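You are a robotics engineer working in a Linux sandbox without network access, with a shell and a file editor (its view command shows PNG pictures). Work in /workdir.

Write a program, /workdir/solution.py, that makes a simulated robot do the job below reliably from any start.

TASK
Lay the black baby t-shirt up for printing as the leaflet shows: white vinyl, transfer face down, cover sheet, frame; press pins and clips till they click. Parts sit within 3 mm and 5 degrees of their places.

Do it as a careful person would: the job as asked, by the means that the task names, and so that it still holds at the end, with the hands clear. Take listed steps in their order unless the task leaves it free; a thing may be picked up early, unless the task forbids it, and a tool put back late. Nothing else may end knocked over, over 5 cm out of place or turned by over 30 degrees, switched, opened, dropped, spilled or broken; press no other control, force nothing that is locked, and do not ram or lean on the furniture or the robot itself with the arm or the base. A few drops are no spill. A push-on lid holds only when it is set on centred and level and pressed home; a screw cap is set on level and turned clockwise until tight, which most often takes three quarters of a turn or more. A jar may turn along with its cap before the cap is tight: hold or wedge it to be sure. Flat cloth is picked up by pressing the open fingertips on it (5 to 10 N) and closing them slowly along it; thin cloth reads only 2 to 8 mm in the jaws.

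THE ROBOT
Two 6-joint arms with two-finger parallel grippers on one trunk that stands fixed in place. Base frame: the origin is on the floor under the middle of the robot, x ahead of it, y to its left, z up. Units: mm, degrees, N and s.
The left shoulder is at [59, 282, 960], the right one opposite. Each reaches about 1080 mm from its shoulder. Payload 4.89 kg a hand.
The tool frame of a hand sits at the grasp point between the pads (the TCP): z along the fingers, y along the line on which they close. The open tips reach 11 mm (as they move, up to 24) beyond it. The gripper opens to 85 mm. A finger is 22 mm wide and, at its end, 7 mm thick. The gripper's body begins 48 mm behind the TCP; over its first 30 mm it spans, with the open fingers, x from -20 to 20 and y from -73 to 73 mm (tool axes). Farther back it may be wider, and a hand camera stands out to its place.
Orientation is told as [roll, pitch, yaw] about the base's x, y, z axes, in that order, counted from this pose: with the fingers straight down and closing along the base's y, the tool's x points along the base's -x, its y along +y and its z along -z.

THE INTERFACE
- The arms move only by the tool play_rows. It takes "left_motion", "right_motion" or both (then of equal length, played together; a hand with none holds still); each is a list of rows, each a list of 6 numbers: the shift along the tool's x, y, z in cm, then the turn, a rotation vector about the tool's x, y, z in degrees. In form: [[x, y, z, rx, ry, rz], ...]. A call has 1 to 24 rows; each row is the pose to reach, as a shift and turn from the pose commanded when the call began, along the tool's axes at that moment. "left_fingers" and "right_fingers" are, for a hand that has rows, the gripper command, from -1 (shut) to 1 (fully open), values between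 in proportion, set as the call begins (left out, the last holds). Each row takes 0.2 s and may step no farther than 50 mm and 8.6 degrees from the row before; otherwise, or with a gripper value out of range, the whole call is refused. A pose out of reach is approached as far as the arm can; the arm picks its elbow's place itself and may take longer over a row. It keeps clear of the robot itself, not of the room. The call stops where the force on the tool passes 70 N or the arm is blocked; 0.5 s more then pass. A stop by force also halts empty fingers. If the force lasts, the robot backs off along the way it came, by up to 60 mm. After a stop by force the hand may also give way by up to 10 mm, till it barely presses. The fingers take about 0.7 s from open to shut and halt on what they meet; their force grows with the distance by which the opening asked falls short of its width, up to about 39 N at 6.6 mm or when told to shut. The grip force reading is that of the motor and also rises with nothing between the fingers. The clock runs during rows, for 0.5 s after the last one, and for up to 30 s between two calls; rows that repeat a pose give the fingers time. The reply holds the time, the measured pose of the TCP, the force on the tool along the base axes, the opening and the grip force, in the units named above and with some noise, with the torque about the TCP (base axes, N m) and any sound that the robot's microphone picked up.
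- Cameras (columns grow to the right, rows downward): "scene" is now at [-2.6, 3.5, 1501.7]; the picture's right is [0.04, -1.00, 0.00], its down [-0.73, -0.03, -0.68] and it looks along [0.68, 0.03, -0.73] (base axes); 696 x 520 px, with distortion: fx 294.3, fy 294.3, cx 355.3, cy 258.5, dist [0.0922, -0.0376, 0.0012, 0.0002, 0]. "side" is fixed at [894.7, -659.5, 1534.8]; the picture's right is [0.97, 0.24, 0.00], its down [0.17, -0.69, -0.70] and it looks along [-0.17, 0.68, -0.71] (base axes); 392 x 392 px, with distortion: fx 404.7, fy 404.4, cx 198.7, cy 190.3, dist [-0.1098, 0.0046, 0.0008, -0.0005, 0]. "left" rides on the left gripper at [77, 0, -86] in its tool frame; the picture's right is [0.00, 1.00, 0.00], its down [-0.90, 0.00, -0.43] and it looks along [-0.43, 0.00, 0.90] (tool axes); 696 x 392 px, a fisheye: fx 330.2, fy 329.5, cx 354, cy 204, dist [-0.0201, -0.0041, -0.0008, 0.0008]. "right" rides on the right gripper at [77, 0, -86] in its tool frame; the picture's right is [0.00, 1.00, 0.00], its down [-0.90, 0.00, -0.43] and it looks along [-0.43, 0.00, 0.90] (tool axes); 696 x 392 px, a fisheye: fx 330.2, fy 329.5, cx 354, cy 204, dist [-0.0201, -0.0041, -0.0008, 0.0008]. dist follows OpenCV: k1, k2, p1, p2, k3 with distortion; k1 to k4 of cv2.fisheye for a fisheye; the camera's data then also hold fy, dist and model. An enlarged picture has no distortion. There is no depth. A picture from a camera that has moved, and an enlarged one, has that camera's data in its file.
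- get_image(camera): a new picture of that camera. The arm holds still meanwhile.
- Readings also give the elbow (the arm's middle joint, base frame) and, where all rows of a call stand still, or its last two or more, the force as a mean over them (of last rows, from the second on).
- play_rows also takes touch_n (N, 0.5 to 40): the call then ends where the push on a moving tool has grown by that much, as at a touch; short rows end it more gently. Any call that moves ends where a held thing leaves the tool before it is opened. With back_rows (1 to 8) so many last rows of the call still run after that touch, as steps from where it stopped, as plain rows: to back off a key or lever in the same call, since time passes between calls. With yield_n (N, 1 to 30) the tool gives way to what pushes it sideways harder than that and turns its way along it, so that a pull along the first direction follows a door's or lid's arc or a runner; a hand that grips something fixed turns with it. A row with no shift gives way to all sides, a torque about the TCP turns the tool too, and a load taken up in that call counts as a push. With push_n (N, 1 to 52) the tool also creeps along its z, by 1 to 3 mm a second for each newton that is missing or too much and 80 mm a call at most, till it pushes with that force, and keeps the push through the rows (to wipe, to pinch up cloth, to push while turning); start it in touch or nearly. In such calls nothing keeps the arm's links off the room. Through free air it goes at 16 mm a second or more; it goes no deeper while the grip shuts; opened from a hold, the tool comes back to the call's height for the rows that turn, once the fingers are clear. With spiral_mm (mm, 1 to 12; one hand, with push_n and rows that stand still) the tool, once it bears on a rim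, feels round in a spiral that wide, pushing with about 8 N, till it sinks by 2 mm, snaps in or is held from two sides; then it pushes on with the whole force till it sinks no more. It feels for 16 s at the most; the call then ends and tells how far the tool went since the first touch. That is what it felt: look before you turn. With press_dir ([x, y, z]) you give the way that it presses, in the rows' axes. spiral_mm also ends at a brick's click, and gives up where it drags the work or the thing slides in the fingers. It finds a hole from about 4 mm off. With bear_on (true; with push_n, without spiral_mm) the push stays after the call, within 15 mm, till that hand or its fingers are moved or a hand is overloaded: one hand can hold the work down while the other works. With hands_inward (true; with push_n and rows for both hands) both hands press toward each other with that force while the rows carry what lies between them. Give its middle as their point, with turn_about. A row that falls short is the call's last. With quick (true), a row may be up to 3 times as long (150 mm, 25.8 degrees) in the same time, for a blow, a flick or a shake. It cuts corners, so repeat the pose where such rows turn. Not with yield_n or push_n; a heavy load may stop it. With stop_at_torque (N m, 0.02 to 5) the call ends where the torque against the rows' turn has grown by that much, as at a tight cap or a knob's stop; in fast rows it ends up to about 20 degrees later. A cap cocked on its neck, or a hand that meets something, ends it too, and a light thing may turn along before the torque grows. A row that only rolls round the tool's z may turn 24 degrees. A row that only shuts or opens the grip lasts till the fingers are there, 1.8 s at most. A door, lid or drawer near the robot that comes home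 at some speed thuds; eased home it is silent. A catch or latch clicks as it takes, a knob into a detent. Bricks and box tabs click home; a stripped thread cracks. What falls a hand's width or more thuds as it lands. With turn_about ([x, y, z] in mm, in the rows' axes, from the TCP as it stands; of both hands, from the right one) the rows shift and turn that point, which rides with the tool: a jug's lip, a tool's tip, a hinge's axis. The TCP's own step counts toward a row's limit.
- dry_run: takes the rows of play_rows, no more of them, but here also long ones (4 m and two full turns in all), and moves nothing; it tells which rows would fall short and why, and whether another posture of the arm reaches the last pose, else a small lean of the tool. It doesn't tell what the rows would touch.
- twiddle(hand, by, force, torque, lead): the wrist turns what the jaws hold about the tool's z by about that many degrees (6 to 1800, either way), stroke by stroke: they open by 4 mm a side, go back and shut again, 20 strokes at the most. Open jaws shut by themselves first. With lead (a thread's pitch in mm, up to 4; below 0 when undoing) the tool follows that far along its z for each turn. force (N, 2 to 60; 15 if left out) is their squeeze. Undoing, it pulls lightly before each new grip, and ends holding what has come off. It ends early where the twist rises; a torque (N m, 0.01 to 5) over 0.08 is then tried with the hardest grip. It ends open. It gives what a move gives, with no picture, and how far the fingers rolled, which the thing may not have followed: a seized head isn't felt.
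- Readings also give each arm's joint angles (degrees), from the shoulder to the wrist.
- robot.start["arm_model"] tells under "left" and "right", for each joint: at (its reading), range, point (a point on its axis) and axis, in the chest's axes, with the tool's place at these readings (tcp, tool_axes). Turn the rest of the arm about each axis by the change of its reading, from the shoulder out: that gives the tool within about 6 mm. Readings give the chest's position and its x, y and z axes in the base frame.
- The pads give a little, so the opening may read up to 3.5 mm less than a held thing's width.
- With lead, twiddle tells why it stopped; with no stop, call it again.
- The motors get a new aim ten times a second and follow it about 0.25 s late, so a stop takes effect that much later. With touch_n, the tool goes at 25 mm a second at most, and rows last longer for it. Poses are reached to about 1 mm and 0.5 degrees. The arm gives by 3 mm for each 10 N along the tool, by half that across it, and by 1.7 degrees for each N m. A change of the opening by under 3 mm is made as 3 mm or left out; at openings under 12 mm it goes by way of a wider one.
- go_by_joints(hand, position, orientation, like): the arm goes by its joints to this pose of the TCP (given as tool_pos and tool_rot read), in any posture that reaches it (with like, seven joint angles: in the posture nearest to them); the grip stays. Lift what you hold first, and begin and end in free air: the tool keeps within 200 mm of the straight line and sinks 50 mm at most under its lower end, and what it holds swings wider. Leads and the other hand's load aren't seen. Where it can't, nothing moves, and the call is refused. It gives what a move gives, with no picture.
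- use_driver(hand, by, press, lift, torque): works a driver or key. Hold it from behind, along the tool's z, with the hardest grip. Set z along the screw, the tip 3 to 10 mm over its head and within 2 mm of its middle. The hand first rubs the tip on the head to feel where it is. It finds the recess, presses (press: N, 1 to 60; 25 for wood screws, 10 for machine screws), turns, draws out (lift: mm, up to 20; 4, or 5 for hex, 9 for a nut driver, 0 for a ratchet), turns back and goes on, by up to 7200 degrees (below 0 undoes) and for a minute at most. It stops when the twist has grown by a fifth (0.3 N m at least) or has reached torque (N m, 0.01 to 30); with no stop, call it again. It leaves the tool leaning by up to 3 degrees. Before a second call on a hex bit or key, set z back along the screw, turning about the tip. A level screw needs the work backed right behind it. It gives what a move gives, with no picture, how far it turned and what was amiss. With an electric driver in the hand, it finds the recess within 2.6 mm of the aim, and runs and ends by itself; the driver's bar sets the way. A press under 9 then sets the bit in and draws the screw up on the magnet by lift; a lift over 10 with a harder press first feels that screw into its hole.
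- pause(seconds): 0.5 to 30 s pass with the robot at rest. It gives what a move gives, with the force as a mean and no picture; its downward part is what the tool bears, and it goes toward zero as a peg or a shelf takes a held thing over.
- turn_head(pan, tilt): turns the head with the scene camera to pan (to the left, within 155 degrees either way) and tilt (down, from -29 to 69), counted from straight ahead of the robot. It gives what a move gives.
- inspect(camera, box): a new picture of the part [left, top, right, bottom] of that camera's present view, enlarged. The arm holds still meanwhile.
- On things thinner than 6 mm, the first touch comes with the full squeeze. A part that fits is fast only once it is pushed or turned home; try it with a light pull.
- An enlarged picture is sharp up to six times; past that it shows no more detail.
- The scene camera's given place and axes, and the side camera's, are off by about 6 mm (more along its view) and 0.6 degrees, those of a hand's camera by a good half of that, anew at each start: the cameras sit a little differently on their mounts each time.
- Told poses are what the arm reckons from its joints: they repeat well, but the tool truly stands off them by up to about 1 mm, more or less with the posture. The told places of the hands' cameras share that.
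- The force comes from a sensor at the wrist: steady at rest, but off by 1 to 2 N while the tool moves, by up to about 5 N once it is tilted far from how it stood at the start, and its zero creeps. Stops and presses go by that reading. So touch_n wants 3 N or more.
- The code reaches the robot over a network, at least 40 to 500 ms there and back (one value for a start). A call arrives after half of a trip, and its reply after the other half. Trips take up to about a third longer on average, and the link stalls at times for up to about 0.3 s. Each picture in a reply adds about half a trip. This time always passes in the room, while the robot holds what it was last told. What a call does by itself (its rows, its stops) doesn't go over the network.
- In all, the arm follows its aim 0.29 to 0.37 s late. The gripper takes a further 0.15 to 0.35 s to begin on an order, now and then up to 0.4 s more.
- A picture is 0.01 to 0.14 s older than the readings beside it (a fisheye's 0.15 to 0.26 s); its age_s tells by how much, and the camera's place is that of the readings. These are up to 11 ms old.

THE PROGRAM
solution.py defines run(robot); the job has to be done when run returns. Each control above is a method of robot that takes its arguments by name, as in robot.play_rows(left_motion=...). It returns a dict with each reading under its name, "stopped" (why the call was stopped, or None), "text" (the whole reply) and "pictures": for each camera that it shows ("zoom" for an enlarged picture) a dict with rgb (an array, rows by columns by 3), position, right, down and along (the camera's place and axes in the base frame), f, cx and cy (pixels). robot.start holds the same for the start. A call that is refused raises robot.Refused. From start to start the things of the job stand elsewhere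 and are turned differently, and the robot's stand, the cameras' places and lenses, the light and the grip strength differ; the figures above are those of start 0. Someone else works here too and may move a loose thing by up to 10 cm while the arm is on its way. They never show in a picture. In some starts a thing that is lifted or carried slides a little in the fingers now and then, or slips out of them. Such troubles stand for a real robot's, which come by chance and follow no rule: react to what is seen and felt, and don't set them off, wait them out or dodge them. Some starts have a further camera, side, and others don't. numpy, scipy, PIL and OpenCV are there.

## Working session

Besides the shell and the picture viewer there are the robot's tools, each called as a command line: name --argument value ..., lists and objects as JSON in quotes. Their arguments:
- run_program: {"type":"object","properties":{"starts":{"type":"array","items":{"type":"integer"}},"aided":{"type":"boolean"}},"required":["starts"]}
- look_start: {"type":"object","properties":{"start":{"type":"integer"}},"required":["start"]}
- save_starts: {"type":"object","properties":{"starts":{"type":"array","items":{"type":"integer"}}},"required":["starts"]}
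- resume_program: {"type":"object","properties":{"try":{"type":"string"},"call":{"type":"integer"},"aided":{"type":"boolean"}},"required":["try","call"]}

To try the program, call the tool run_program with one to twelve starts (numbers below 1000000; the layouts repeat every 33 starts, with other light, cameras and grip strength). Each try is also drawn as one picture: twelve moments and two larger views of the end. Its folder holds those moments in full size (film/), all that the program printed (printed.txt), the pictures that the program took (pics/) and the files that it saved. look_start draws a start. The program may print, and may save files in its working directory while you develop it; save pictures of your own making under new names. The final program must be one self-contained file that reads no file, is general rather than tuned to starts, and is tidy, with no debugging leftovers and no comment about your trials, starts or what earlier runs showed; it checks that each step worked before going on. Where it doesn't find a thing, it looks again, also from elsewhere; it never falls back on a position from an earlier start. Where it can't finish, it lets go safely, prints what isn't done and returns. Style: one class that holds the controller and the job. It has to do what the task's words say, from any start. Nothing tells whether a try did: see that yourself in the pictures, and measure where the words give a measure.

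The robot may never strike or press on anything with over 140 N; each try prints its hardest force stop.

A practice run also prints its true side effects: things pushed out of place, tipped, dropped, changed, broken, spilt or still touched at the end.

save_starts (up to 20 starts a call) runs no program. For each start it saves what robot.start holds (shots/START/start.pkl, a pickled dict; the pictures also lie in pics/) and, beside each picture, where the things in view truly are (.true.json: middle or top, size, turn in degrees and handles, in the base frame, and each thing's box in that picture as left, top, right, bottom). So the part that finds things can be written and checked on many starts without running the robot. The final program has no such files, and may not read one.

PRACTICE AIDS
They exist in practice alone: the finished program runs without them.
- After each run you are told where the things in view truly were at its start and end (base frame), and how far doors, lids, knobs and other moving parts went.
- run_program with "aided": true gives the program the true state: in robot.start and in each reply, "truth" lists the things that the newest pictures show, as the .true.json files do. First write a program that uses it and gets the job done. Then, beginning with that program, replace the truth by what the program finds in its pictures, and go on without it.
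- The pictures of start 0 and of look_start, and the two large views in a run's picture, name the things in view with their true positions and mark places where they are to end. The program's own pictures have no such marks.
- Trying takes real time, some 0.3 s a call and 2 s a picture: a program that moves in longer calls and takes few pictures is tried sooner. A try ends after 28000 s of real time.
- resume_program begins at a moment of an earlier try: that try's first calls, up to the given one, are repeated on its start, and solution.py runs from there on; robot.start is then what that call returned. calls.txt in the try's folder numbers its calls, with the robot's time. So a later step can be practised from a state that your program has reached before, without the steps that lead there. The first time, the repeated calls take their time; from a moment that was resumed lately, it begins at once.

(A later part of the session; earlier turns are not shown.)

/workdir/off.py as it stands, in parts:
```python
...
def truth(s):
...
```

run_program --starts '[20,21,22,23,24,25,26,27,28,29,30,31]' --aided false

```text
start 20: the program ran to its end; ended at 1133 s after 466 calls; force stops 0; side effects: none; picture: runs/036_start20/film.png
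truly, at the start (base frame, mm): silicone pad middle [802.0, 239.0, 732.0], turned -89.0 degrees; black baby t-shirt middle [1060.0, 223.0, 735.0], turned 102.0 degrees; white vinyl sheet middle [843.0, -222.0, 729.0], turned -88.0 degrees; sunrise transfer card middle [980.0, -222.0, 729.0], turned -91.0 degrees; brown cover sheet middle [690.0, -214.0, 729.0], turned -92.0 degrees; hold-down frame middle [957.0, -10.0, 732.0], turned -79.0 degrees; register pin middle [691.0, 2.0, 726.0], turned -138.0 degrees; register pin middle [620.0, 11.0, 726.0], turned -163.0 degrees; push clip middle [661.0, 309.0, 729.0], turned -69.0 degrees; push clip middle [613.0, -93.0, 729.0], turned -132.0 degrees; push clip middle [899.0, 132.0, 729.0], turned -93.0 degrees; push clip middle [679.0, 49.0, 729.0], turned 16.0 degrees; pin block middle [650.0, 215.0, 727.0], turned -90.0 degrees; grooved post middle [900.0, -432.0, 802.0], turned -90.0 degrees
truly, at the end (base frame, mm): silicone pad middle [806.0, 1.0, 755.0], turned -90.0 degrees; black baby t-shirt middle [811.0, 0.0, 764.0], turned -90.0 degrees; white vinyl sheet middle [772.0, 0.0, 771.0], turned -90.0 degrees; sunrise transfer card middle [773.0, 0.0, 772.0], turned -90.0 degrees; brown cover sheet middle [772.0, 1.0, 773.0], turned -90.0 degrees; hold-down frame middle [782.0, 0.0, 777.0], turned -90.0 degrees; register pin middle [782.0, 73.0, 756.0], turned -148.0 degrees; register pin middle [782.0, -73.0, 756.0], turned -92.0 degrees; push clip middle [825.0, -92.0, 778.0], turned -141.0 degrees; push clip middle [739.0, 92.0, 778.0], turned 138.0 degrees; push clip middle [825.0, 92.0, 778.0], turned 178.0 degrees; push clip middle [739.0, -92.0, 778.0], turned -43.0 degrees; microfibre cloth middle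 [782.0, 552.0, 903.0], its own corners [[658.0, 422.0, 903.0], [902.0, 426.0, 904.0], [900.0, 673.0, 903.0], [657.0, 669.0, 904.0]], 100% lying open; pin block middle [650.0, 215.0, 727.0], turned -90.0 degrees
truly, parts that move: small spray bottle trigger turns from 0 (shut) to 20 (open) degrees: -0 at the start, -0 to -0 on the way, -0 at the end; right double base unit door turns from 0 (shut) to 108 (open) degrees: 0 at the start, 0 to 0 on the way, 0 at the end
The shirt is laid up; pins and clips have clicked home.

start 21: the program ran to its end; ended at 558 s after 217 calls; force stops 0; side effects: none; picture: runs/036_start21/film.png
truly, at the start (base frame, mm): silicone pad middle [746.0, 122.0, 732.0], turned -99.0 degrees; black baby t-shirt middle [953.0, 132.0, 735.0], turned -167.0 degrees; white vinyl sheet middle [781.0, -325.0, 729.0], turned -100.0 degrees; sunrise transfer card middle [930.0, -322.0, 729.0], turned -91.0 degrees; brown cover sheet middle [627.0, -335.0, 729.0], turned -89.0 degrees; hold-down frame middle [901.0, -97.0, 732.0], turned -77.0 degrees; register pin middle [810.0, 225.0, 726.0], turned -166.0 degrees; register pin middle [608.0, -164.0, 726.0], turned 17.0 degrees; push clip middle [621.0, -45.0, 729.0], turned 129.0 degrees; push clip middle [579.0, -221.0, 729.0], turned -52.0 degrees; push clip middle [613.0, -7.0, 729.0], turned -158.0 degrees; push clip middle [575.0, -105.0, 729.0], turned 11.0 degrees; pin block middle [600.0, 115.0, 727.0], turned -90.0 degrees; grooved post middle [850.0, -532.0, 802.0], turned -90.0 degrees; microfibre cloth middle [732.0, 452.0, 903.0], its own corners [[608.0, 322.0, 903.0], [852.0, 326.0, 904.0], [850.0, 573.0, 903.0], [607.0, 569.0, 904.0]], 100%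 lying open; grooved post middle [912.0, -532.0, 802.0], turned -90.0 degrees
truly, at the end (base frame, mm): silicone pad middle [756.0, -100.0, 755.0], turned -90.0 degrees; black baby t-shirt middle [953.0, 132.0, 735.0], turned -167.0 degrees; white vinyl sheet middle [781.0, -325.0, 729.0], turned -100.0 degrees; sunrise transfer card middle [930.0, -322.0, 729.0], turned -91.0 degrees; brown cover sheet middle [627.0, -335.0, 729.0], turned -89.0 degrees; hold-down frame middle [901.0, -97.0, 732.0], turned -77.0 degrees; register pin middle [810.0, 225.0, 726.0], turned -166.0 degrees; register pin middle [732.0, -173.0, 756.0], turned -107.0 degrees; push clip middle [621.0, -45.0, 729.0], turned 129.0 degrees; push clip middle [579.0, -221.0, 729.0], turned -52.0 degrees; push clip middle [613.0, -7.0, 729.0], turned -158.0 degrees; push clip middle [575.0, -105.0, 729.0], turned 11.0 degrees; microfibre cloth middle [732.0, 452.0, 903.0], its own corners [[608.0, 322.0, 903.0], [852.0, 326.0, 904.0], [850.0, 573.0, 903.0], [607.0, 569.0, 904.0]], 100% lying open
Looking again, since no way was found to take the pin 2.
Looking again, since no way was found to take the pin 2.
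Looking again, since no way was found to take the pin 2.
Looking again, since no way was found to take the pin 2.
Looking again, since no way was found to take the pin 2.
Not done: pin 2, shirt, vinyl, transfer, cover, frame, clip 1, clip 2, clip 3, clip 4 (Astray: no way was found to take the pin 2).

start 22: the program ran to its end; ended at 1209 s after 512 calls; force stops 1, the hardest at 70 N; side effects: none; picture: runs/036_start22/film.png
truly, at the start (base frame, mm): silicone pad middle [788.0, 321.0, 732.0], turned 7.0 degrees; black baby t-shirt middle [1021.0, 311.0, 735.0], turned -86.0 degrees; white vinyl sheet middle [839.0, -116.0, 729.0], turned -90.0 degrees; sunrise transfer card middle [975.0, -118.0, 729.0], turned -90.0 degrees; brown cover sheet middle [686.0, -113.0, 729.0], turned -81.0 degrees; hold-down frame middle [965.0, 96.0, 732.0], turned -98.0 degrees; register pin middle [622.0, 405.0, 726.0], turned 109.0 degrees; register pin middle [673.0, 397.0, 726.0], turned 45.0 degrees; push clip middle [701.0, 39.0, 729.0], turned -131.0 degrees; push clip middle [666.0, 188.0, 729.0], turned -92.0 degrees; push clip middle [681.0, 80.0, 729.0], turned 155.0 degrees; push clip middle [615.0, 29.0, 729.0], turned -157.0 degrees; microfibre cloth middle [782.0, 652.0, 903.0], its own corners [[658.0, 522.0, 903.0], [902.0, 526.0, 904.0], [900.0, 773.0, 903.0], [657.0, 769.0, 904.0]], 100% lying open; sponge middle [960.0, 540.0, 916.0]; pin block middle [650.0, 315.0, 727.0], turned -90.0 degrees; grooved post middle [900.0, -332.0, 802.0], turned -90.0 degrees
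truly, at the end (base frame, mm): silicone pad middle [806.0, 100.0, 755.0], turned -90.0 degrees; black baby t-shirt middle [810.0, 101.0, 764.0], turned -90.0 degrees; white vinyl sheet middle [773.0, 100.0, 771.0], turned -90.0 degrees; sunrise transfer card middle [773.0, 100.0, 772.0], turned -90.0 degrees; brown cover sheet middle [772.0, 100.0, 773.0], turned -90.0 degrees; hold-down frame middle [782.0, 100.0, 777.0], turned -90.0 degrees; register pin middle [782.0, 173.0, 756.0], turned 67.0 degrees; register pin middle [782.0, 27.0, 756.0], turned -77.0 degrees; push clip middle [825.0, 8.0, 778.0], turned 140.0 degrees; push clip middle [739.0, 8.0, 778.0], turned -137.0 degrees; push clip middle [825.0, 192.0, 778.0], turned 96.0 degrees; push clip middle [739.0, 192.0, 778.0], turned 143.0 degrees; pin block middle [650.0, 315.0, 727.0], turned -90.0 degrees
truly, parts that move: small spray bottle trigger turns from 0 (shut) to 20 (open) degrees: -0 at the start, -0 to -0 on the way, -0 at the end; right double base unit door turns from 0 (shut) to 108 (open) degrees: 0 at the start, 0 to 0 on the way, 0 at the end
The shirt is laid up; pins and clips have clicked home.

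start 23: the program ran to its end; ended at 966 s after 483 calls; force stops 0; side effects: none; picture: runs/036_start23/film.png
truly, at the start (base frame, mm): silicone pad middle [791.0, 340.0, 732.0], turned 91.0 degrees; black baby t-shirt middle [1011.0, 321.0, 735.0], turned 174.0 degrees; white vinyl sheet middle [827.0, -85.0, 729.0], turned -92.0 degrees; sunrise transfer card middle [968.0, -139.0, 729.0], turned -94.0 degrees; brown cover sheet middle [671.0, -98.0, 729.0], turned 81.0 degrees; hold-down frame middle [967.0, 99.0, 732.0], turned -87.0 degrees; register pin middle [657.0, 400.0, 726.0], turned -128.0 degrees; register pin middle [701.0, 33.0, 726.0], turned 68.0 degrees; push clip middle [652.0, 115.0, 729.0], turned 32.0 degrees; push clip middle [887.0, 249.0, 729.0], turned -59.0 degrees; push clip middle [634.0, 183.0, 729.0], turned -27.0 degrees; push clip middle [704.0, 203.0, 729.0], turned -74.0 degrees; pin block middle [650.0, 315.0, 727.0], turned -90.0 degrees; microfibre cloth middle [782.0, 652.0, 903.0], its own corners [[658.0, 522.0, 903.0], [902.0, 526.0, 904.0], [900.0, 773.0, 903.0], [657.0, 769.0, 904.0]], 100% lying open
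truly, at the end (base frame, mm): silicone pad middle [806.0, 99.0, 755.0], turned -90.0 degrees; black baby t-shirt middle [810.0, 99.0, 764.0], turned -90.0 degrees; white vinyl sheet middle [773.0, 100.0, 771.0], turned -90.0 degrees; sunrise transfer card middle [773.0, 100.0, 772.0], turned -90.0 degrees; brown cover sheet middle [772.0, 100.0, 773.0], turned -90.0 degrees; hold-down frame middle [782.0, 100.0, 777.0], turned -90.0 degrees; register pin middle [782.0, 27.0, 756.0], turned -93.0 degrees; register pin middle [782.0, 173.0, 756.0], turned 87.0 degrees; push clip middle [739.0, 8.0, 778.0], turned -13.0 degrees; push clip middle [825.0, 192.0, 778.0], turned -149.0 degrees; push clip middle [739.0, 192.0, 778.0], turned -42.0 degrees; push clip middle [825.0, 8.0, 778.0], turned -163.0 degrees; pin block middle [650.0, 315.0, 727.0], turned -90.0 degrees
truly, parts that move: small spray bottle trigger turns from 0 (shut) to 20 (open) degrees: -0 at the start, -0 to -0 on the way, -0 at the end; right double base unit door turns from 0 (shut) to 108 (open) degrees: 0 at the start, 0 to 0 on the way, 0 at the end
Looking again, since the vinyl is not where it was.
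The shirt is laid up; pins and clips have clicked home.

start 24: the program ran to its end; ended at 561 s after 198 calls; force stops 0; side effects: none; picture: runs/036_start24/film.png
truly, at the start (base frame, mm): silicone pad middle [748.0, 205.0, 732.0], turned -82.0 degrees; black baby t-shirt middle [960.0, 239.0, 735.0], turned -88.0 degrees; white vinyl sheet middle [786.0, -222.0, 729.0], turned -88.0 degrees; sunrise transfer card middle [928.0, -217.0, 729.0], turned -92.0 degrees; brown cover sheet middle [643.0, -209.0, 729.0], turned -93.0 degrees; hold-down frame middle [934.0, 27.0, 732.0], turned -91.0 degrees; register pin middle [797.0, 326.0, 726.0], turned -173.0 degrees; register pin middle [647.0, -61.0, 726.0], turned 68.0 degrees; push clip middle [619.0, 67.0, 729.0], turned 144.0 degrees; push clip middle [729.0, 314.0, 729.0], turned -74.0 degrees; push clip middle [772.0, -112.0, 729.0], turned -159.0 degrees; push clip middle [582.0, -21.0, 729.0], turned 6.0 degrees; microfibre cloth middle [732.0, 552.0, 903.0], its own corners [[608.0, 422.0, 903.0], [852.0, 426.0, 904.0], [850.0, 673.0, 903.0], [607.0, 669.0, 904.0]], 100% lying open; sponge middle [910.0, 440.0, 916.0]; pin block middle [600.0, 215.0, 727.0], turned -90.0 degrees; grooved post middle [850.0, -432.0, 802.0], turned -90.0 degrees
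truly, at the end (base frame, mm): silicone pad middle [757.0, 0.0, 755.0], turned -90.0 degrees; black baby t-shirt middle [960.0, 239.0, 735.0], turned -88.0 degrees; white vinyl sheet middle [786.0, -222.0, 729.0], turned -88.0 degrees; sunrise transfer card middle [928.0, -217.0, 729.0], turned -92.0 degrees; brown cover sheet middle [643.0, -209.0, 729.0], turned -93.0 degrees; hold-down frame middle [934.0, 27.0, 732.0], turned -91.0 degrees; register pin middle [797.0, 326.0, 726.0], turned -173.0 degrees; register pin middle [647.0, -61.0, 726.0], turned 68.0 degrees; push clip middle [619.0, 67.0, 729.0], turned 144.0 degrees; push clip middle [729.0, 314.0, 729.0], turned -74.0 degrees; push clip middle [772.0, -112.0, 729.0], turned -159.0 degrees; push clip middle [582.0, -21.0, 729.0], turned 6.0 degrees; microfibre cloth middle [732.0, 552.0, 903.0], its own corners [[608.0, 422.0, 903.0], [852.0, 426.0, 904.0], [850.0, 673.0, 903.0], [607.0, 669.0, 904.0]], 100% lying open; pin block middle [600.0, 215.0, 727.0], turned -90.0 degrees
truly, parts that move: small spray bottle trigger turns from 0 (shut) to 20 (open) degrees: -0 at the start, -0 to -0 on the way, -0 at the end
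Looking again, since no way was found to take the pin 1.
Looking again, since no way was found to take the pin 1.
Looking again, since no way was found to take the pin 1.
Looking again, since no way was found to take the pin 1.
Looking again, since no way was found to take the pin 1.
Not done: pin 1, pin 2, shirt, vinyl, transfer, cover, frame, clip 1, clip 2, clip 3, clip 4 (Astray: no way was found to take the pin 1).

start 25: the program ran to its end; ended at 1131 s after 485 calls; force stops 0; side effects: none; picture: runs/036_start25/film.png
truly, at the start (base frame, mm): silicone pad middle [798.0, 136.0, 732.0], turned 4.0 degrees; black baby t-shirt middle [1003.0, 182.0, 735.0], turned 154.0 degrees; white vinyl sheet middle [826.0, -279.0, 729.0], turned -97.0 degrees; sunrise transfer card middle [980.0, -272.0, 729.0], turned -91.0 degrees; brown cover sheet middle [681.0, -259.0, 729.0], turned -89.0 degrees; hold-down frame middle [950.0, -60.0, 732.0], turned -81.0 degrees; register pin middle [705.0, 25.0, 726.0], turned 151.0 degrees; register pin middle [834.0, 258.0, 726.0], turned -136.0 degrees; push clip middle [696.0, -25.0, 729.0], turned 96.0 degrees; push clip middle [702.0, 237.0, 729.0], turned -157.0 degrees; push clip middle [700.0, 117.0, 729.0], turned -28.0 degrees; push clip middle [629.0, 21.0, 729.0], turned -15.0 degrees; pin block middle [650.0, 165.0, 727.0], turned -90.0 degrees; microfibre cloth middle [782.0, 502.0, 903.0], its own corners [[658.0, 372.0, 903.0], [902.0, 376.0, 904.0], [900.0, 623.0, 903.0], [657.0, 619.0, 904.0]], 100% lying open; sponge middle [960.0, 390.0, 916.0]
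truly, at the end (base frame, mm): silicone pad middle [807.0, -51.0, 755.0], turned -90.0 degrees; black baby t-shirt middle [812.0, -51.0, 764.0], turned -90.0 degrees; white vinyl sheet middle [773.0, -50.0, 771.0], turned -90.0 degrees; sunrise transfer card middle [773.0, -51.0, 772.0], turned -90.0 degrees; brown cover sheet middle [772.0, -50.0, 773.0], turned -90.0 degrees; hold-down frame middle [782.0, -51.0, 777.0], turned -90.0 degrees; register pin middle [782.0, 23.0, 756.0], turned -145.0 degrees; register pin middle [782.0, -123.0, 756.0], turned -88.0 degrees; push clip middle [825.0, -142.0, 778.0], turned -128.0 degrees; push clip middle [825.0, 42.0, 778.0], turned 113.0 degrees; push clip middle [739.0, -142.0, 778.0], turned -74.0 degrees; push clip middle [739.0, 42.0, 778.0], turned -27.0 degrees; microfibre cloth middle [782.0, 502.0, 903.0], its own corners [[658.0, 372.0, 903.0], [902.0, 376.0, 904.0], [900.0, 623.0, 903.0], [657.0, 619.0, 904.0]], 100% lying open
truly, parts that move: small spray bottle trigger turns from 0 (shut) to 20 (open) degrees: -0 at the start, -0 to -0 on the way, -0 at the end; right double base unit door turns from 0 (shut) to 108 (open) degrees: 0 at the start, 0 to 0 on the way, 0 at the end
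The shirt is laid up; pins and clips have clicked home.

start 26: the program ran to its end; ended at 629 s after 231 calls; force stops 0; side effects: none; picture: runs/036_start26/film.png
truly, at the start (base frame, mm): silicone pad middle [780.0, 130.0, 732.0], turned -95.0 degrees; black baby t-shirt middle [1064.0, 205.0, 735.0], turned 16.0 degrees; white vinyl sheet middle [842.0, -242.0, 729.0], turned -92.0 degrees; sunrise transfer card middle [980.0, -272.0, 729.0], turned -91.0 degrees; brown cover sheet middle [697.0, -268.0, 729.0], turned -90.0 degrees; hold-down frame middle [965.0, -23.0, 732.0], turned -87.0 degrees; register pin middle [637.0, 263.0, 726.0], turned -10.0 degrees; register pin middle [909.0, 151.0, 726.0], turned -156.0 degrees; push clip middle [895.0, 219.0, 729.0], turned -58.0 degrees; push clip middle [616.0, -157.0, 729.0], turned 128.0 degrees; push clip middle [669.0, -95.0, 729.0], turned 12.0 degrees; push clip middle [701.0, -48.0, 729.0], turned -108.0 degrees; microfibre cloth middle [782.0, 502.0, 903.0], its own corners [[658.0, 372.0, 903.0], [902.0, 376.0, 904.0], [900.0, 623.0, 903.0], [657.0, 619.0, 904.0]], 100% lying open; pin block middle [650.0, 165.0, 727.0], turned -90.0 degrees; sponge middle [960.0, 390.0, 916.0]
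truly, at the end (base frame, mm): silicone pad middle [806.0, -51.0, 755.0], turned -90.0 degrees; black baby t-shirt middle [1064.0, 205.0, 735.0], turned 16.0 degrees; white vinyl sheet middle [842.0, -242.0, 729.0], turned -92.0 degrees; sunrise transfer card middle [980.0, -272.0, 729.0], turned -91.0 degrees; brown cover sheet middle [697.0, -268.0, 729.0], turned -90.0 degrees; hold-down frame middle [965.0, -23.0, 732.0], turned -87.0 degrees; register pin middle [637.0, 263.0, 726.0], turned -10.0 degrees; register pin middle [782.0, -123.0, 756.0], turned -87.0 degrees; push clip middle [895.0, 219.0, 729.0], turned -58.0 degrees; push clip middle [616.0, -157.0, 729.0], turned 128.0 degrees; push clip middle [669.0, -95.0, 729.0], turned 12.0 degrees; push clip middle [701.0, -48.0, 729.0], turned -108.0 degrees; microfibre cloth middle [782.0, 502.0, 903.0], its own corners [[658.0, 372.0, 903.0], [902.0, 376.0, 904.0], [900.0, 623.0, 903.0], [657.0, 619.0, 904.0]], 100% lying open
Looking again, since no way was found to take the pin 2.
Looking again, since no way was found to take the pin 2.
Looking again, since no way was found to take the pin 2.
Looking again, since no way was found to take the pin 2.
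Looking again, since no way was found to take the pin 2.
Not done: pin 2, shirt, vinyl, transfer, cover, frame, clip 1, clip 2, clip 3, clip 4 (Astray: no way was found to take the pin 2).

start 27: the program ran to its end; ended at 602 s after 217 calls; force stops 0; side effects: none; picture: runs/036_start27/film.png
truly, at the start (base frame, mm): silicone pad middle [777.0, 115.0, 732.0], turned -86.0 degrees; black baby t-shirt middle [1030.0, 182.0, 735.0], turned 19.0 degrees; white vinyl sheet middle [836.0, -272.0, 729.0], turned -88.0 degrees; sunrise transfer card middle [980.0, -272.0, 729.0], turned -91.0 degrees; brown cover sheet middle [695.0, -268.0, 729.0], turned -85.0 degrees; hold-down frame middle [952.0, -60.0, 732.0], turned -99.0 degrees; register pin middle [870.0, 235.0, 726.0], turned 69.0 degrees; register pin middle [679.0, 264.0, 726.0], turned -4.0 degrees; push clip middle [656.0, 80.0, 729.0], turned -158.0 degrees; push clip middle [808.0, 230.0, 729.0], turned 104.0 degrees; push clip middle [661.0, -91.0, 729.0], turned 13.0 degrees; push clip middle [690.0, -35.0, 729.0], turned 11.0 degrees; microfibre cloth middle [782.0, 502.0, 903.0], its own corners [[658.0, 372.0, 903.0], [902.0, 376.0, 904.0], [900.0, 623.0, 903.0], [657.0, 619.0, 904.0]], 100% lying open; sponge middle [960.0, 390.0, 916.0]; pin block middle [650.0, 165.0, 727.0], turned -90.0 degrees; small spray bottle middle [1100.0, 420.0, 1012.0], turned -90.0 degrees
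truly, at the end (base frame, mm): silicone pad middle [807.0, -49.0, 755.0], turned -90.0 degrees; black baby t-shirt middle [1030.0, 182.0, 735.0], turned 19.0 degrees; white vinyl sheet middle [836.0, -272.0, 729.0], turned -88.0 degrees; sunrise transfer card middle [980.0, -272.0, 729.0], turned -91.0 degrees; brown cover sheet middle [695.0, -268.0, 729.0], turned -85.0 degrees; hold-down frame middle [952.0, -60.0, 732.0], turned -99.0 degrees; register pin middle [870.0, 236.0, 726.0], turned 69.0 degrees; register pin middle [679.0, 264.0, 726.0], turned -4.0 degrees; push clip middle [656.0, 80.0, 729.0], turned -158.0 degrees; push clip middle [808.0, 230.0, 729.0], turned 104.0 degrees; push clip middle [661.0, -91.0, 729.0], turned 13.0 degrees; push clip middle [690.0, -35.0, 729.0], turned 11.0 degrees; microfibre cloth middle [782.0, 502.0, 903.0], its own corners [[658.0, 372.0, 903.0], [902.0, 376.0, 904.0], [900.0, 623.0, 903.0], [657.0, 619.0, 904.0]], 100% lying open
Looking again, since no way was found to take the pin 1.
Looking again, since no way was found to take the pin 1.
Looking again, since no way was found to take the pin 1.
Looking again, since no way was found to take the pin 1.
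Looking again, since no way was found to take the pin 1.
Not done: pin 1, pin 2, shirt, vinyl, transfer, cover, frame, clip 1, clip 2, clip 3, clip 4 (Astray: no way was found to take the pin 1).

start 28: the program ran to its end; ended at 975 s after 461 calls; force stops 0; side effects: none; picture: runs/036_start28/film.png
truly, at the start (base frame, mm): silicone pad middle [772.0, 142.0, 732.0], turned -177.0 degrees; black baby t-shirt middle [986.0, 127.0, 735.0], turned -86.0 degrees; white vinyl sheet middle [815.0, -324.0, 729.0], turned -88.0 degrees; sunrise transfer card middle [969.0, -327.0, 729.0], turned -90.0 degrees; brown cover sheet middle [673.0, -328.0, 729.0], turned -91.0 degrees; hold-down frame middle [965.0, -95.0, 732.0], turned -100.0 degrees; register pin middle [640.0, -45.0, 726.0], turned -70.0 degrees; register pin middle [615.0, 49.0, 726.0], turned 119.0 degrees; push clip middle [643.0, 128.0, 729.0], turned -120.0 degrees; push clip middle [639.0, 201.0, 729.0], turned 163.0 degrees; push clip middle [809.0, 13.0, 729.0], turned 135.0 degrees; push clip middle [690.0, -42.0, 729.0], turned 62.0 degrees; microfibre cloth middle [782.0, 452.0, 903.0], its own corners [[658.0, 322.0, 903.0], [902.0, 326.0, 904.0], [900.0, 573.0, 903.0], [657.0, 569.0, 904.0]], 100% lying open; pin block middle [660.0, 55.0, 727.0], turned -95.0 degrees; sponge middle [960.0, 340.0, 916.0]
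truly, at the end (base frame, mm): silicone pad middle [807.0, -101.0, 755.0], turned -90.0 degrees; black baby t-shirt middle [810.0, -101.0, 764.0], turned -90.0 degrees; white vinyl sheet middle [773.0, -100.0, 771.0], turned -90.0 degrees; sunrise transfer card middle [772.0, -101.0, 772.0], turned -90.0 degrees; brown cover sheet middle [773.0, -101.0, 773.0], turned -90.0 degrees; hold-down frame middle [781.0, -100.0, 777.0], turned -90.0 degrees; register pin middle [782.0, -173.0, 756.0], turned -90.0 degrees; register pin middle [782.0, -27.0, 756.0], turned -115.0 degrees; push clip middle [739.0, -8.0, 778.0], turned 150.0 degrees; push clip middle [825.0, -192.0, 778.0], turned -107.0 degrees; push clip middle [825.0, -8.0, 778.0], turned -135.0 degrees; push clip middle [739.0, -192.0, 778.0], turned 16.0 degrees; microfibre cloth middle [782.0, 452.0, 903.0], its own corners [[658.0, 322.0, 903.0], [902.0, 326.0, 904.0], [900.0, 573.0, 903.0], [657.0, 569.0, 904.0]], 100% lying open
truly, parts that move: small spray bottle trigger turns from 0 (shut) to 20 (open) degrees: -0 at the start, -0 to -0 on the way, -0 at the end; right double base unit door turns from 0 (shut) to 108 (open) degrees: 0 at the start, 0 to 0 on the way, 0 at the end
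The shirt is laid up; pins and clips have clicked home.

start 29: the program ran to its end; ended at 1306 s after 536 calls; force stops 0; side effects: none; picture: runs/036_start29/film.png
truly, at the start (base frame, mm): silicone pad middle [852.0, 285.0, 732.0], turned 171.0 degrees; black baby t-shirt middle [1057.0, 289.0, 735.0], turned -20.0 degrees; white vinyl sheet middle [822.0, -145.0, 729.0], turned -89.0 degrees; sunrise transfer card middle [979.0, -190.0, 729.0], turned -88.0 degrees; brown cover sheet middle [677.0, -178.0, 729.0], turned -86.0 degrees; hold-down frame middle [979.0, 30.0, 732.0], turned -91.0 degrees; register pin middle [605.0, 354.0, 726.0], turned -44.0 degrees; register pin middle [684.0, 137.0, 726.0], turned -82.0 degrees; push clip middle [725.0, -60.0, 729.0], turned -26.0 degrees; push clip middle [624.0, 3.0, 729.0], turned 28.0 degrees; push clip middle [654.0, 69.0, 729.0], turned -75.0 degrees; push clip middle [673.0, 13.0, 729.0], turned 46.0 degrees; grooved post middle [900.0, -382.0, 802.0], turned -90.0 degrees; pin block middle [650.0, 265.0, 727.0], turned -90.0 degrees; microfibre cloth middle [782.0, 602.0, 903.0], its own corners [[658.0, 472.0, 903.0], [902.0, 476.0, 904.0], [900.0, 723.0, 903.0], [657.0, 719.0, 904.0]], 100% lying open; grooved post middle [962.0, -382.0, 802.0], turned -90.0 degrees
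truly, at the end (base frame, mm): silicone pad middle [807.0, 49.0, 755.0], turned -90.0 degrees; black baby t-shirt middle [810.0, 51.0, 764.0], turned -90.0 degrees; white vinyl sheet middle [773.0, 49.0, 771.0], turned -90.0 degrees; sunrise transfer card middle [772.0, 49.0, 772.0], turned -90.0 degrees; brown cover sheet middle [773.0, 49.0, 773.0], turned -90.0 degrees; hold-down frame middle [782.0, 50.0, 777.0], turned -90.0 degrees; register pin middle [782.0, 123.0, 756.0], turned -152.0 degrees; register pin middle [782.0, -23.0, 756.0], turned -114.0 degrees; push clip middle [825.0, -42.0, 778.0], turned 4.0 degrees; push clip middle [739.0, 142.0, 778.0], turned -15.0 degrees; push clip middle [739.0, -42.0, 778.0], turned -123.0 degrees; push clip middle [825.0, 142.0, 778.0], turned -14.0 degrees; pin block middle [650.0, 265.0, 727.0], turned -90.0 degrees; microfibre cloth middle [782.0, 602.0, 903.0], its own corners [[658.0, 472.0, 903.0], [902.0, 476.0, 904.0], [900.0, 723.0, 903.0], [657.0, 719.0, 904.0]], 100% lying open
truly, parts that move: small spray bottle trigger turns from 0 (shut) to 20 (open) degrees: -0 at the start, -0 to -0 on the way, -0 at the end; right double base unit door turns from 0 (shut) to 108 (open) degrees: 0 at the start, 0 to 0 on the way, 0 at the end
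Looking again, since the pad does not lie in its place.
Looking again, since there is no free way for the left hand.
Looking again, since there is no free way for the left hand.
Looking again, since there is no free way for the left hand.
Looking again, since there is no free way for the left hand.
Looking again, since there is no free way for the left hand.
The shirt is laid up; pins and clips have clicked home.

start 30: the program ran to its end; ended at 1185 s after 547 calls; force stops 0; side effects: none; picture: runs/036_start30/film.png
truly, at the start (base frame, mm): silicone pad middle [779.0, 189.0, 732.0], turned -91.0 degrees; black baby t-shirt middle [1056.0, 257.0, 735.0], turned 157.0 degrees; white vinyl sheet middle [842.0, -183.0, 729.0], turned -88.0 degrees; sunrise transfer card middle [980.0, -222.0, 729.0], turned -91.0 degrees; brown cover sheet middle [694.0, -196.0, 729.0], turned -89.0 degrees; hold-down frame middle [984.0, -19.0, 732.0], turned -89.0 degrees; register pin middle [892.0, 151.0, 726.0], turned 109.0 degrees; register pin middle [652.0, -64.0, 726.0], turned -130.0 degrees; push clip middle [773.0, 301.0, 729.0], turned 133.0 degrees; push clip middle [618.0, 288.0, 729.0], turned -26.0 degrees; push clip middle [672.0, 49.0, 729.0], turned 45.0 degrees; push clip middle [606.0, -170.0, 729.0], turned -161.0 degrees; microfibre cloth middle [782.0, 552.0, 903.0], its own corners [[658.0, 422.0, 903.0], [902.0, 426.0, 904.0], [900.0, 673.0, 903.0], [657.0, 669.0, 904.0]], 100% lying open; sponge middle [960.0, 440.0, 916.0]; pin block middle [650.0, 215.0, 727.0], turned -90.0 degrees; grooved post middle [900.0, -432.0, 802.0], turned -90.0 degrees
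truly, at the end (base frame, mm): silicone pad middle [807.0, 1.0, 755.0], turned -90.0 degrees; black baby t-shirt middle [811.0, 0.0, 764.0], turned -90.0 degrees; white vinyl sheet middle [772.0, 1.0, 772.0], turned -90.0 degrees; sunrise transfer card middle [773.0, -1.0, 773.0], turned -90.0 degrees; brown cover sheet middle [773.0, 0.0, 774.0], turned -90.0 degrees; hold-down frame middle [783.0, 0.0, 777.0], turned -90.0 degrees; register pin middle [782.0, 73.0, 756.0], turned -166.0 degrees; register pin middle [782.0, -73.0, 757.0], turned 168.0 degrees; push clip middle [825.0, -92.0, 778.0], turned -1.0 degrees; push clip middle [825.0, 92.0, 778.0], turned -116.0 degrees; push clip middle [739.0, -92.0, 778.0], turned -15.0 degrees; push clip middle [739.0, 92.0, 778.0], turned 171.0 degrees; microfibre cloth middle [782.0, 552.0, 903.0], its own corners [[658.0, 422.0, 903.0], [902.0, 426.0, 904.0], [900.0, 673.0, 903.0], [657.0, 669.0, 904.0]], 100% lying open; pin block middle [650.0, 215.0, 727.0], turned -90.0 degrees
truly, parts that move: small spray bottle trigger turns from 0 (shut) to 20 (open) degrees: -0 at the start, -0 to -0 on the way, -0 at the end; right double base unit door turns from 0 (shut) to 108 (open) degrees: 0 at the start, 0 to 0 on the way, 0 at the end
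Looking again, since the pin 1 left the fingers.
Looking again, since the pin 1 did not click.
The shirt is laid up; pins and clips have clicked home.

start 31: the program ran to its end; ended at 1427 s after 598 calls; force stops 0; side effects: none; picture: runs/036_start31/film.png
truly, at the start (base frame, mm): silicone pad middle [734.0, 340.0, 732.0], turned -95.0 degrees; black baby t-shirt middle [997.0, 328.0, 735.0], turned -23.0 degrees; white vinyl sheet middle [777.0, -126.0, 729.0], turned -86.0 degrees; sunrise transfer card middle [926.0, -123.0, 729.0], turned -90.0 degrees; brown cover sheet middle [622.0, -134.0, 729.0], turned -92.0 degrees; hold-down frame middle [902.0, 93.0, 732.0], turned -94.0 degrees; register pin middle [546.0, 261.0, 725.0], turned 165.0 degrees; register pin middle [704.0, 224.0, 726.0], turned -111.0 degrees; push clip middle [599.0, 68.0, 729.0], turned -52.0 degrees; push clip middle [647.0, 135.0, 729.0], turned 115.0 degrees; push clip middle [611.0, 122.0, 729.0], turned -13.0 degrees; push clip middle [643.0, 84.0, 729.0], turned -156.0 degrees; pin block middle [600.0, 315.0, 727.0], turned -90.0 degrees; microfibre cloth middle [732.0, 652.0, 903.0], its own corners [[608.0, 522.0, 903.0], [852.0, 526.0, 904.0], [850.0, 773.0, 903.0], [607.0, 769.0, 904.0]], 100% lying open; sponge middle [910.0, 540.0, 916.0]; grooved post middle [850.0, -332.0, 802.0], turned -90.0 degrees
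truly, at the end (base frame, mm): silicone pad middle [756.0, 100.0, 755.0], turned -90.0 degrees; black baby t-shirt middle [760.0, 99.0, 764.0], turned -90.0 degrees; white vinyl sheet middle [723.0, 100.0, 771.0], turned -90.0 degrees; sunrise transfer card middle [722.0, 101.0, 772.0], turned -90.0 degrees; brown cover sheet middle [723.0, 99.0, 773.0], turned -90.0 degrees; hold-down frame middle [732.0, 100.0, 777.0], turned 90.0 degrees; register pin middle [732.0, 173.0, 756.0], turned -115.0 degrees; register pin middle [732.0, 27.0, 756.0], turned -60.0 degrees; push clip middle [689.0, 192.0, 778.0], turned -108.0 degrees; push clip middle [775.0, 8.0, 778.0], turned -96.0 degrees; push clip middle [689.0, 8.0, 778.0], turned -87.0 degrees; push clip middle [775.0, 192.0, 778.0], turned 54.0 degrees; pin block middle [600.0, 315.0, 727.0], turned -90.0 degrees; microfibre cloth middle [732.0, 652.0, 903.0], its own corners [[608.0, 522.0, 903.0], [852.0, 526.0, 904.0], [850.0, 773.0, 903.0], [607.0, 769.0, 904.0]], 100% lying open
truly, parts that move: right double base unit door turns from 0 (shut) to 108 (open) degrees: 0 at the start, 0 to 0 on the way, 0 at the end
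Looking again, since the pin 2 was not found.
Looking again, since the transfer left the fingers.
The shirt is laid up; pins and clips have clicked home.
```

```bash
cd /workdir; ls runs/036_start24 runs/036_start24/film; ls runs/036_start24/pics | tail -30 | tr '\n' ' '; cat t12.py; cat mm.py; ls shots | tr '\n' ' '
```

```text
runs/036_start24:
calls.txt
film
film.png
pics
printed.txt
solution.py

runs/036_start24/film:
00_0s.png
01_29s.png
02_55s.png
03_86s.png
04_116s.png
05_142s.png
06_198s.png
07_234s.png
08_312s.png
09_395s.png
10_464s.png
11_561s.png
192_zoom.json 192_zoom.png 194_zoom.json 194_zoom.png 196_zoom.json 196_zoom.png 199_zoom.json 199_zoom.png 204_zoom.json 204_zoom.png 206_zoom.json 206_zoom.png 209_zoom.json 209_zoom.png 213_zoom.json 213_zoom.png 216_zoom.json 216_zoom.png 218_zoom.json 218_zoom.png 220_zoom.json 220_zoom.png 226_zoom.json 226_zoom.png 228_zoom.json 228_zoom.png 230_zoom.json 230_zoom.png 235_zoom.json 235_zoom.png from off import *
import sys,time
for r in ('032_start70','032_start51'):
    J,V=load(r,lambda v:False); J.say=print
    rest={h:J.tool_pose((420,400*J.SIDE[h],1040),0) for h in J.HANDS}; J.tool=lambda h:rest[h]
    name='clip 4'
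    for it in range(4):
        pose=J.things[name]; print(J.posture(name,pose), J.apply(np.linalg.inv(J.table),pose[:3,3]),pose[:3,2])
        t=time.time(); n,m=J.next_move(name)
        print(n, m and (m.how,m.hold.hand,round(m.hold.cost,1),m.hold.width,(pose@m.hold.grip)[:3,2],(m.goal@m.hold.grip)[:3,2]),round(time.time()-t,1))
        if not m or m.how=='lay': break
        J.things[n]=m.goal
import sys,numpy as np,cv2
from PIL import Image
def mont(ims,cols,out='v/m.png',scale=1):
    ims=[np.array(Image.open(i).convert('RGB')) if isinstance(i,str) else i for i in ims]
    ims=[np.dstack([i]*3) if i.ndim==2 else i for i in ims]
    if scale!=1: ims=[cv2.resize(i,None,fx=scale,fy=scale,interpolation=cv2.INTER_AREA if scale<1 else cv2.INTER_CUBIC) for i in ims]
    H=max(i.shape[0] for i in ims);W=max(i.shape[1] for i in ims)
    rows=(len(ims)+cols-1)//cols
    M=np.zeros((rows*H,cols*W,3),np.uint8)
    for k,i in enumerate(ims): M[k//cols*H:k//cols*H+i.shape[0],k%cols*W:k%cols*W+i.shape[1]]=i
    Image.fromarray(M).save(out)
if __name__=='__main__':
    mont(sys.argv[3:],int(sys.argv[1]),scale=float(sys.argv[2]))
0 1 10 11 12 13 14 15 16 17 18 19 2 3 4 5 6 7 8 9 
```

View /workdir/runs/036_start26/film.png

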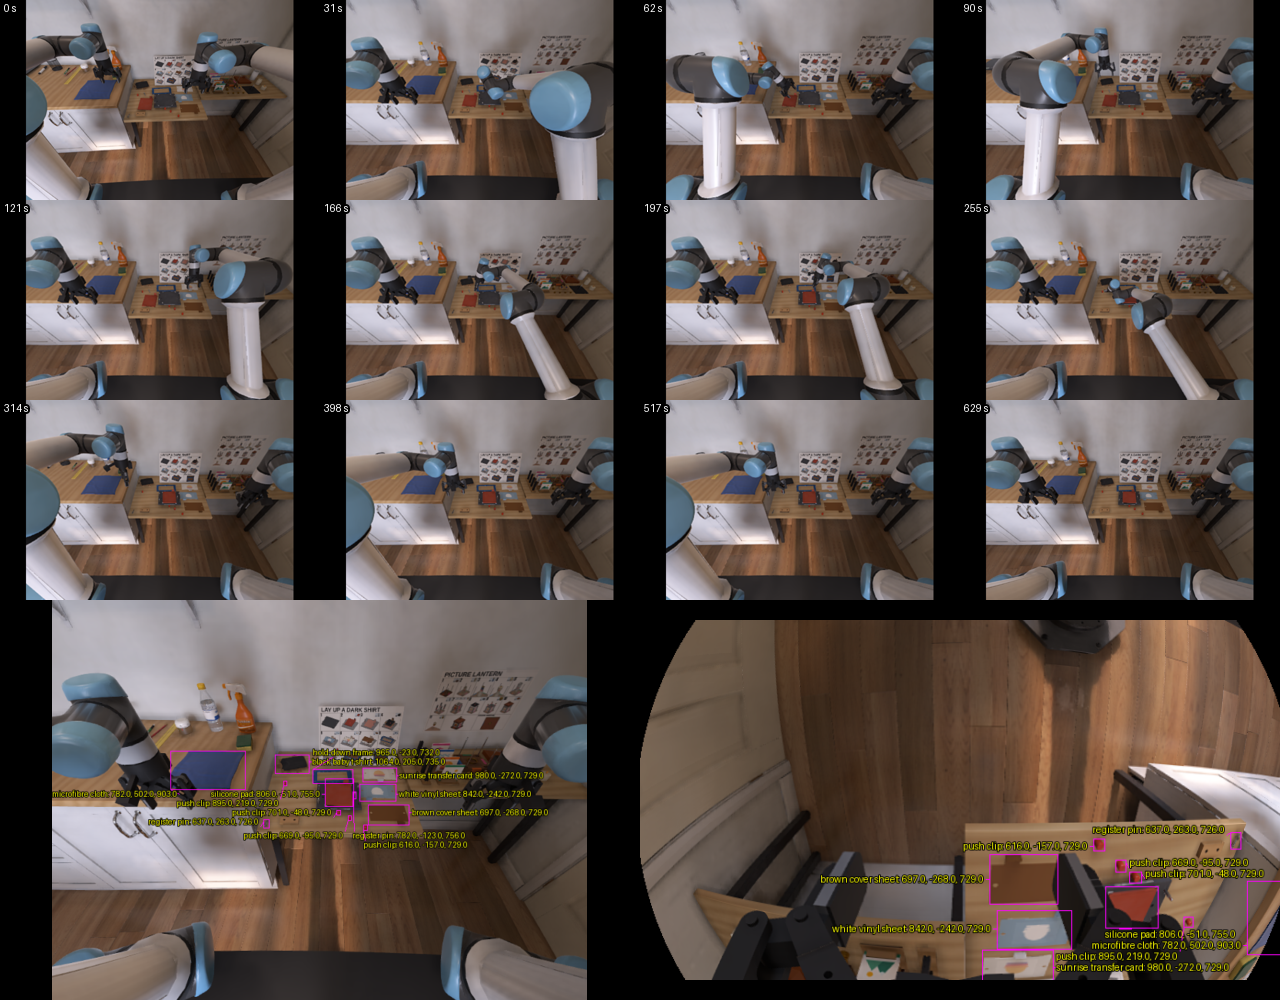

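save_starts --starts '[20,21,22,23,24,25,26,27,28,29,30,31]'

```text
shots/20: start.pkl, pics/000_scene.true.json, pics/000_right.true.json, pics/000_left.true.json, pics/000_side.true.json
shots/21: start.pkl, pics/000_scene.true.json, pics/000_right.true.json, pics/000_left.true.json, pics/000_side.true.json
shots/22: start.pkl, pics/000_scene.true.json, pics/000_right.true.json, pics/000_left.true.json, pics/000_side.true.json
shots/23: start.pkl, pics/000_scene.true.json, pics/000_right.true.json, pics/000_left.true.json, pics/000_side.true.json
shots/24: start.pkl, pics/000_scene.true.json, pics/000_right.true.json, pics/000_left.true.json, pics/000_side.true.json
shots/25: start.pkl, pics/000_scene.true.json, pics/000_right.true.json, pics/000_left.true.json, pics/000_side.true.json
shots/26: start.pkl, pics/000_scene.true.json, pics/000_right.true.json, pics/000_left.true.json, pics/000_side.true.json
shots/27: start.pkl, pics/000_scene.true.json, pics/000_right.true.json, pics/000_left.true.json, pics/000_side.true.json
shots/28: start.pkl, pics/000_scene.true.json, pics/000_right.true.json, pics/000_left.true.json, pics/000_side.true.json
shots/29: start.pkl, pics/000_scene.true.json, pics/000_right.true.json, pics/000_left.true.json, pics/000_side.true.json
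shots/30: start.pkl, pics/000_scene.true.json, pics/000_right.true.json, pics/000_left.true.json, pics/000_side.true.json
shots/31: start.pkl, pics/000_scene.true.json, pics/000_right.true.json, pics/000_left.true.json, pics/000_side.true.json
```

```bash
cd /workdir; ls *.py | tr '\n' ' '; grep -l "next_move" t*.py; python3 -c "
from off import *
for t in truth(3): print(t)
" | cut -c1-260
```

```text
base0.py cal0.py cal1.py ck.py col.py core.py d1.py d2.py d3.py d4.py d5.py d6.py d7.py devlib.py dims.py e1.py ed.py final_v1.py geo.py lay.py mm.py mont.py off.py ok.py sl.py solution.py strip.py t1.py t10.py t11.py t12.py t13.py t14.py t15.py t16.py t17.py t2.py t3.py t4.py t5.py t6.py t7.py t8.py t9.py truths.py t12.py
t6.py
{'name': 'silicone pad', 'centre': [781.0, 348.0, 732.0], 'size': [124.0, 163.0, 24.0], 'yaw': -94.0, 'tilt': 0, 'foot_top_z': [720.0, 744.0], 'box': [173, 279, 253, 335]}
{'name': 'black baby t-shirt', 'centre': [1004.0, 346.0, 735.0], 'size': [168.0, 171.0, 30.0], 'yaw': -118.0, 'tilt': 0, 'foot_top_z': [720.0, 750.0], 'box': [65, 286, 157, 348]}
{'name': 'white vinyl sheet', 'centre': [835.0, -98.0, 729.0], 'size': [166.0, 116.0, 19.0], 'yaw': -93.0, 'tilt': 0, 'foot_top_z': [720.0, 739.0], 'box': [144, 133, 189, 182]}
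{'name': 'sunrise transfer card', 'centre': [980.0, -122.0, 729.0], 'size': [166.0, 116.0, 19.0], 'yaw': -91.0, 'tilt': 0, 'foot_top_z': [720.0, 739.0], 'box': [90, 132, 134, 182]}
{'name': 'brown cover sheet', 'centre': [686.0, -118.0, 729.0], 'size': [166.0, 116.0, 19.0], 'yaw': -94.0, 'tilt': 0, 'foot_top_z': [720.0, 739.0], 'box': [196, 123, 240, 169]}
{'name': 'hold-down frame', 'centre': [976.0, 108.0, 732.0], 'size': [202.0, 104.0, 24.0], 'yaw': -84.0, 'tilt': 0, 'foot_top_z': [720.0, 744.0], 'box': [90, 187, 146, 268]}
{'name': 'register pin', 'centre': [798.0, 226.0, 726.0], 'size': [13.0, 13.0, 47.0], 'yaw': 61.0, 'tilt': 95, 'foot_top_z': [716.0, 735.0], 'box': [187, 254, 206, 264]}
{'name': 'register pin', 'centre': [642.0, 249.0, 726.0], 'size': [13.0, 13.0, 47.0], 'yaw': 171.0, 'tilt': 95, 'foot_top_z': [717.0, 734.0], 'box': [255, 256, 276, 261]}
{'name': 'push clip', 'centre': [688.0, 137.0, 729.0], 'size': [16.0, 16.0, 18.0], 'yaw': 63.0, 'tilt': 0, 'foot_top_z': [720.0, 738.0], 'box': [233, 216, 240, 225]}
{'name': 'push clip', 'centre': [737.0, 212.0, 729.0], 'size': [16.0, 16.0, 18.0], 'yaw': -144.0, 'tilt': 0, 'foot_top_z': [720.0, 738.0], 'box': [219, 245, 226, 255]}
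{'name': 'push clip', 'centre': [692.0, 76.0, 729.0], 'size': [16.0, 16.0, 18.0], 'yaw': 35.0, 'tilt': 0, 'foot_top_z': [720.0, 738.0], 'box': [227, 196, 234, 204]}
{'name': 'push clip', 'centre': [694.0, 216.0, 729.0], 'size': [16.0, 16.0, 18.0], 'yaw': 13.0, 'tilt': 0, 'foot_top_z': [720.0, 738.0], 'box': [237, 244, 245, 254]}
{'name': 'pin block', 'centre': [650.0, 315.0, 727.0], 'size': [80.0, 36.0, 14.0], 'yaw': -90.0, 'tilt': 0, 'foot_top_z': [720.0, 734.0], 'box': [257, 267, 282, 305]}
{'name': 'microfibre cloth', 'centre': [782.0, 652.0, 903.0], 'corners': [[900.0, 773.0, 903.0], [657.0, 769.0, 904.0], [658.0, 522.0, 903.0], [902.0, 526.0, 904.0]], 'top_z': 905.0, 'own_corners': [[658.0, 522.0, 903.0], [902.0, 526.0, 904.0], [900.0, 773.0, 
{'name': 'grooved post', 'centre': [900.0, -332.0, 802.0], 'size': [16.0, 16.0, 105.0], 'yaw': -90.0, 'tilt': 0, 'foot_top_z': [750.0, 855.0], 'box': [129, 62, 138, 95]}
{'name': 'sponge', 'centre': [960.0, 540.0, 916.0], 'corners': [[998.0, 579.0, 903.0], [910.0, 560.0, 903.0], [922.0, 501.0, 903.0], [1010.0, 520.0, 929.0]], 'top_z': 932.0, 'box': [84, 361, 154, 398]}
```

```bash
cd /workdir; cat t6.py; cat truths.py | head -40
```

```text
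from lay import *
def simulate(J,ims=None,label=''):
    out=[]; ok=True
    rest={h:J.tool_pose((420,400*J.SIDE[h],1040),0) for h in J.HANDS}; J.tool=lambda h:rest[h]
    def do(n,m,t):
        T=J.things[n]@m.hold.grip; sl=np.degrees(np.arcsin(T[2,0]))
        if m.how!='lay' or m.hold.cost>18 or t>5: out.append(f"{n}:{m.how}:{m.hold.hand[0]}{sl:.0f}/w{m.hold.width:.0f}/c{m.hold.cost:.0f}"+(f"/out{np.linalg.norm(m.out):.0f}" if np.any(m.out) else '')+(f'({t:.0f}s)' if t>5 else ''))
        J.things[n]=m.goal
    for name in J.PARTS:
        if name in('pad','shirt'):
            for c in J.hemmed_in():
                m=J.passable(c,J.plan_shift(c,J.things[c],J.clutter(c))); out.append('hem')
                if m: do(c,m,0)
        for step in range(10):
            t=time.time(); n,m=J.next_move(name); t=time.time()-t
            if m is None:
                out.append(f'{name.upper()}:NONE'); ok=False
                if ims is not None: ims.append(plan_img(J,label=f'{label} {n} NONE'))
                J.things[name]=J.places(name)[0]; break
            do(n,m,t)
            if m.how=='lay': break
        else: out.append(name+':LOOP'); ok=False; J.things[name]=J.places(name)[0]
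        J.laid.append(name)
    return ok,out
if __name__=='__main__':
    ims=[]
    for s in map(int,sys.argv[1:]):
        t=time.time(); ok,out=simulate(world(s),ims,str(s)); print(s,'OK' if ok else 'FAIL',' '.join(out),f'{time.time()-t:.0f}s',flush=True)
    if ims: mont(ims[:25],5,out=f'v/p{sys.argv[1]}.png')
import json,glob,pickle,sys
import numpy as np
for s in range(20):
    T={}
    for f in glob.glob(f'shots/{s}/pics/*.true.json'):
        for t in json.load(open(f))['things']:
            T[(t['name'],tuple(t['centre']))]=t
    st=pickle.load(open(f'shots/{s}/start.pkl','rb'))
    print('start',s,list(st['pictures']),st['left_tool_pos'],st['right_tool_pos'],st['chest position'],st['head pan, tilt'])
    print('   '+'; '.join(f"{k[0].split()[-1] if k[0].split()[-1]!='sheet' else k[0].split()[1]} {[int(x) for x in k[1]]} {t.get('yaw')}"+(f" t{t['tilt']}" if t.get('tilt') else '') for k,t in sorted(T.items())))
```

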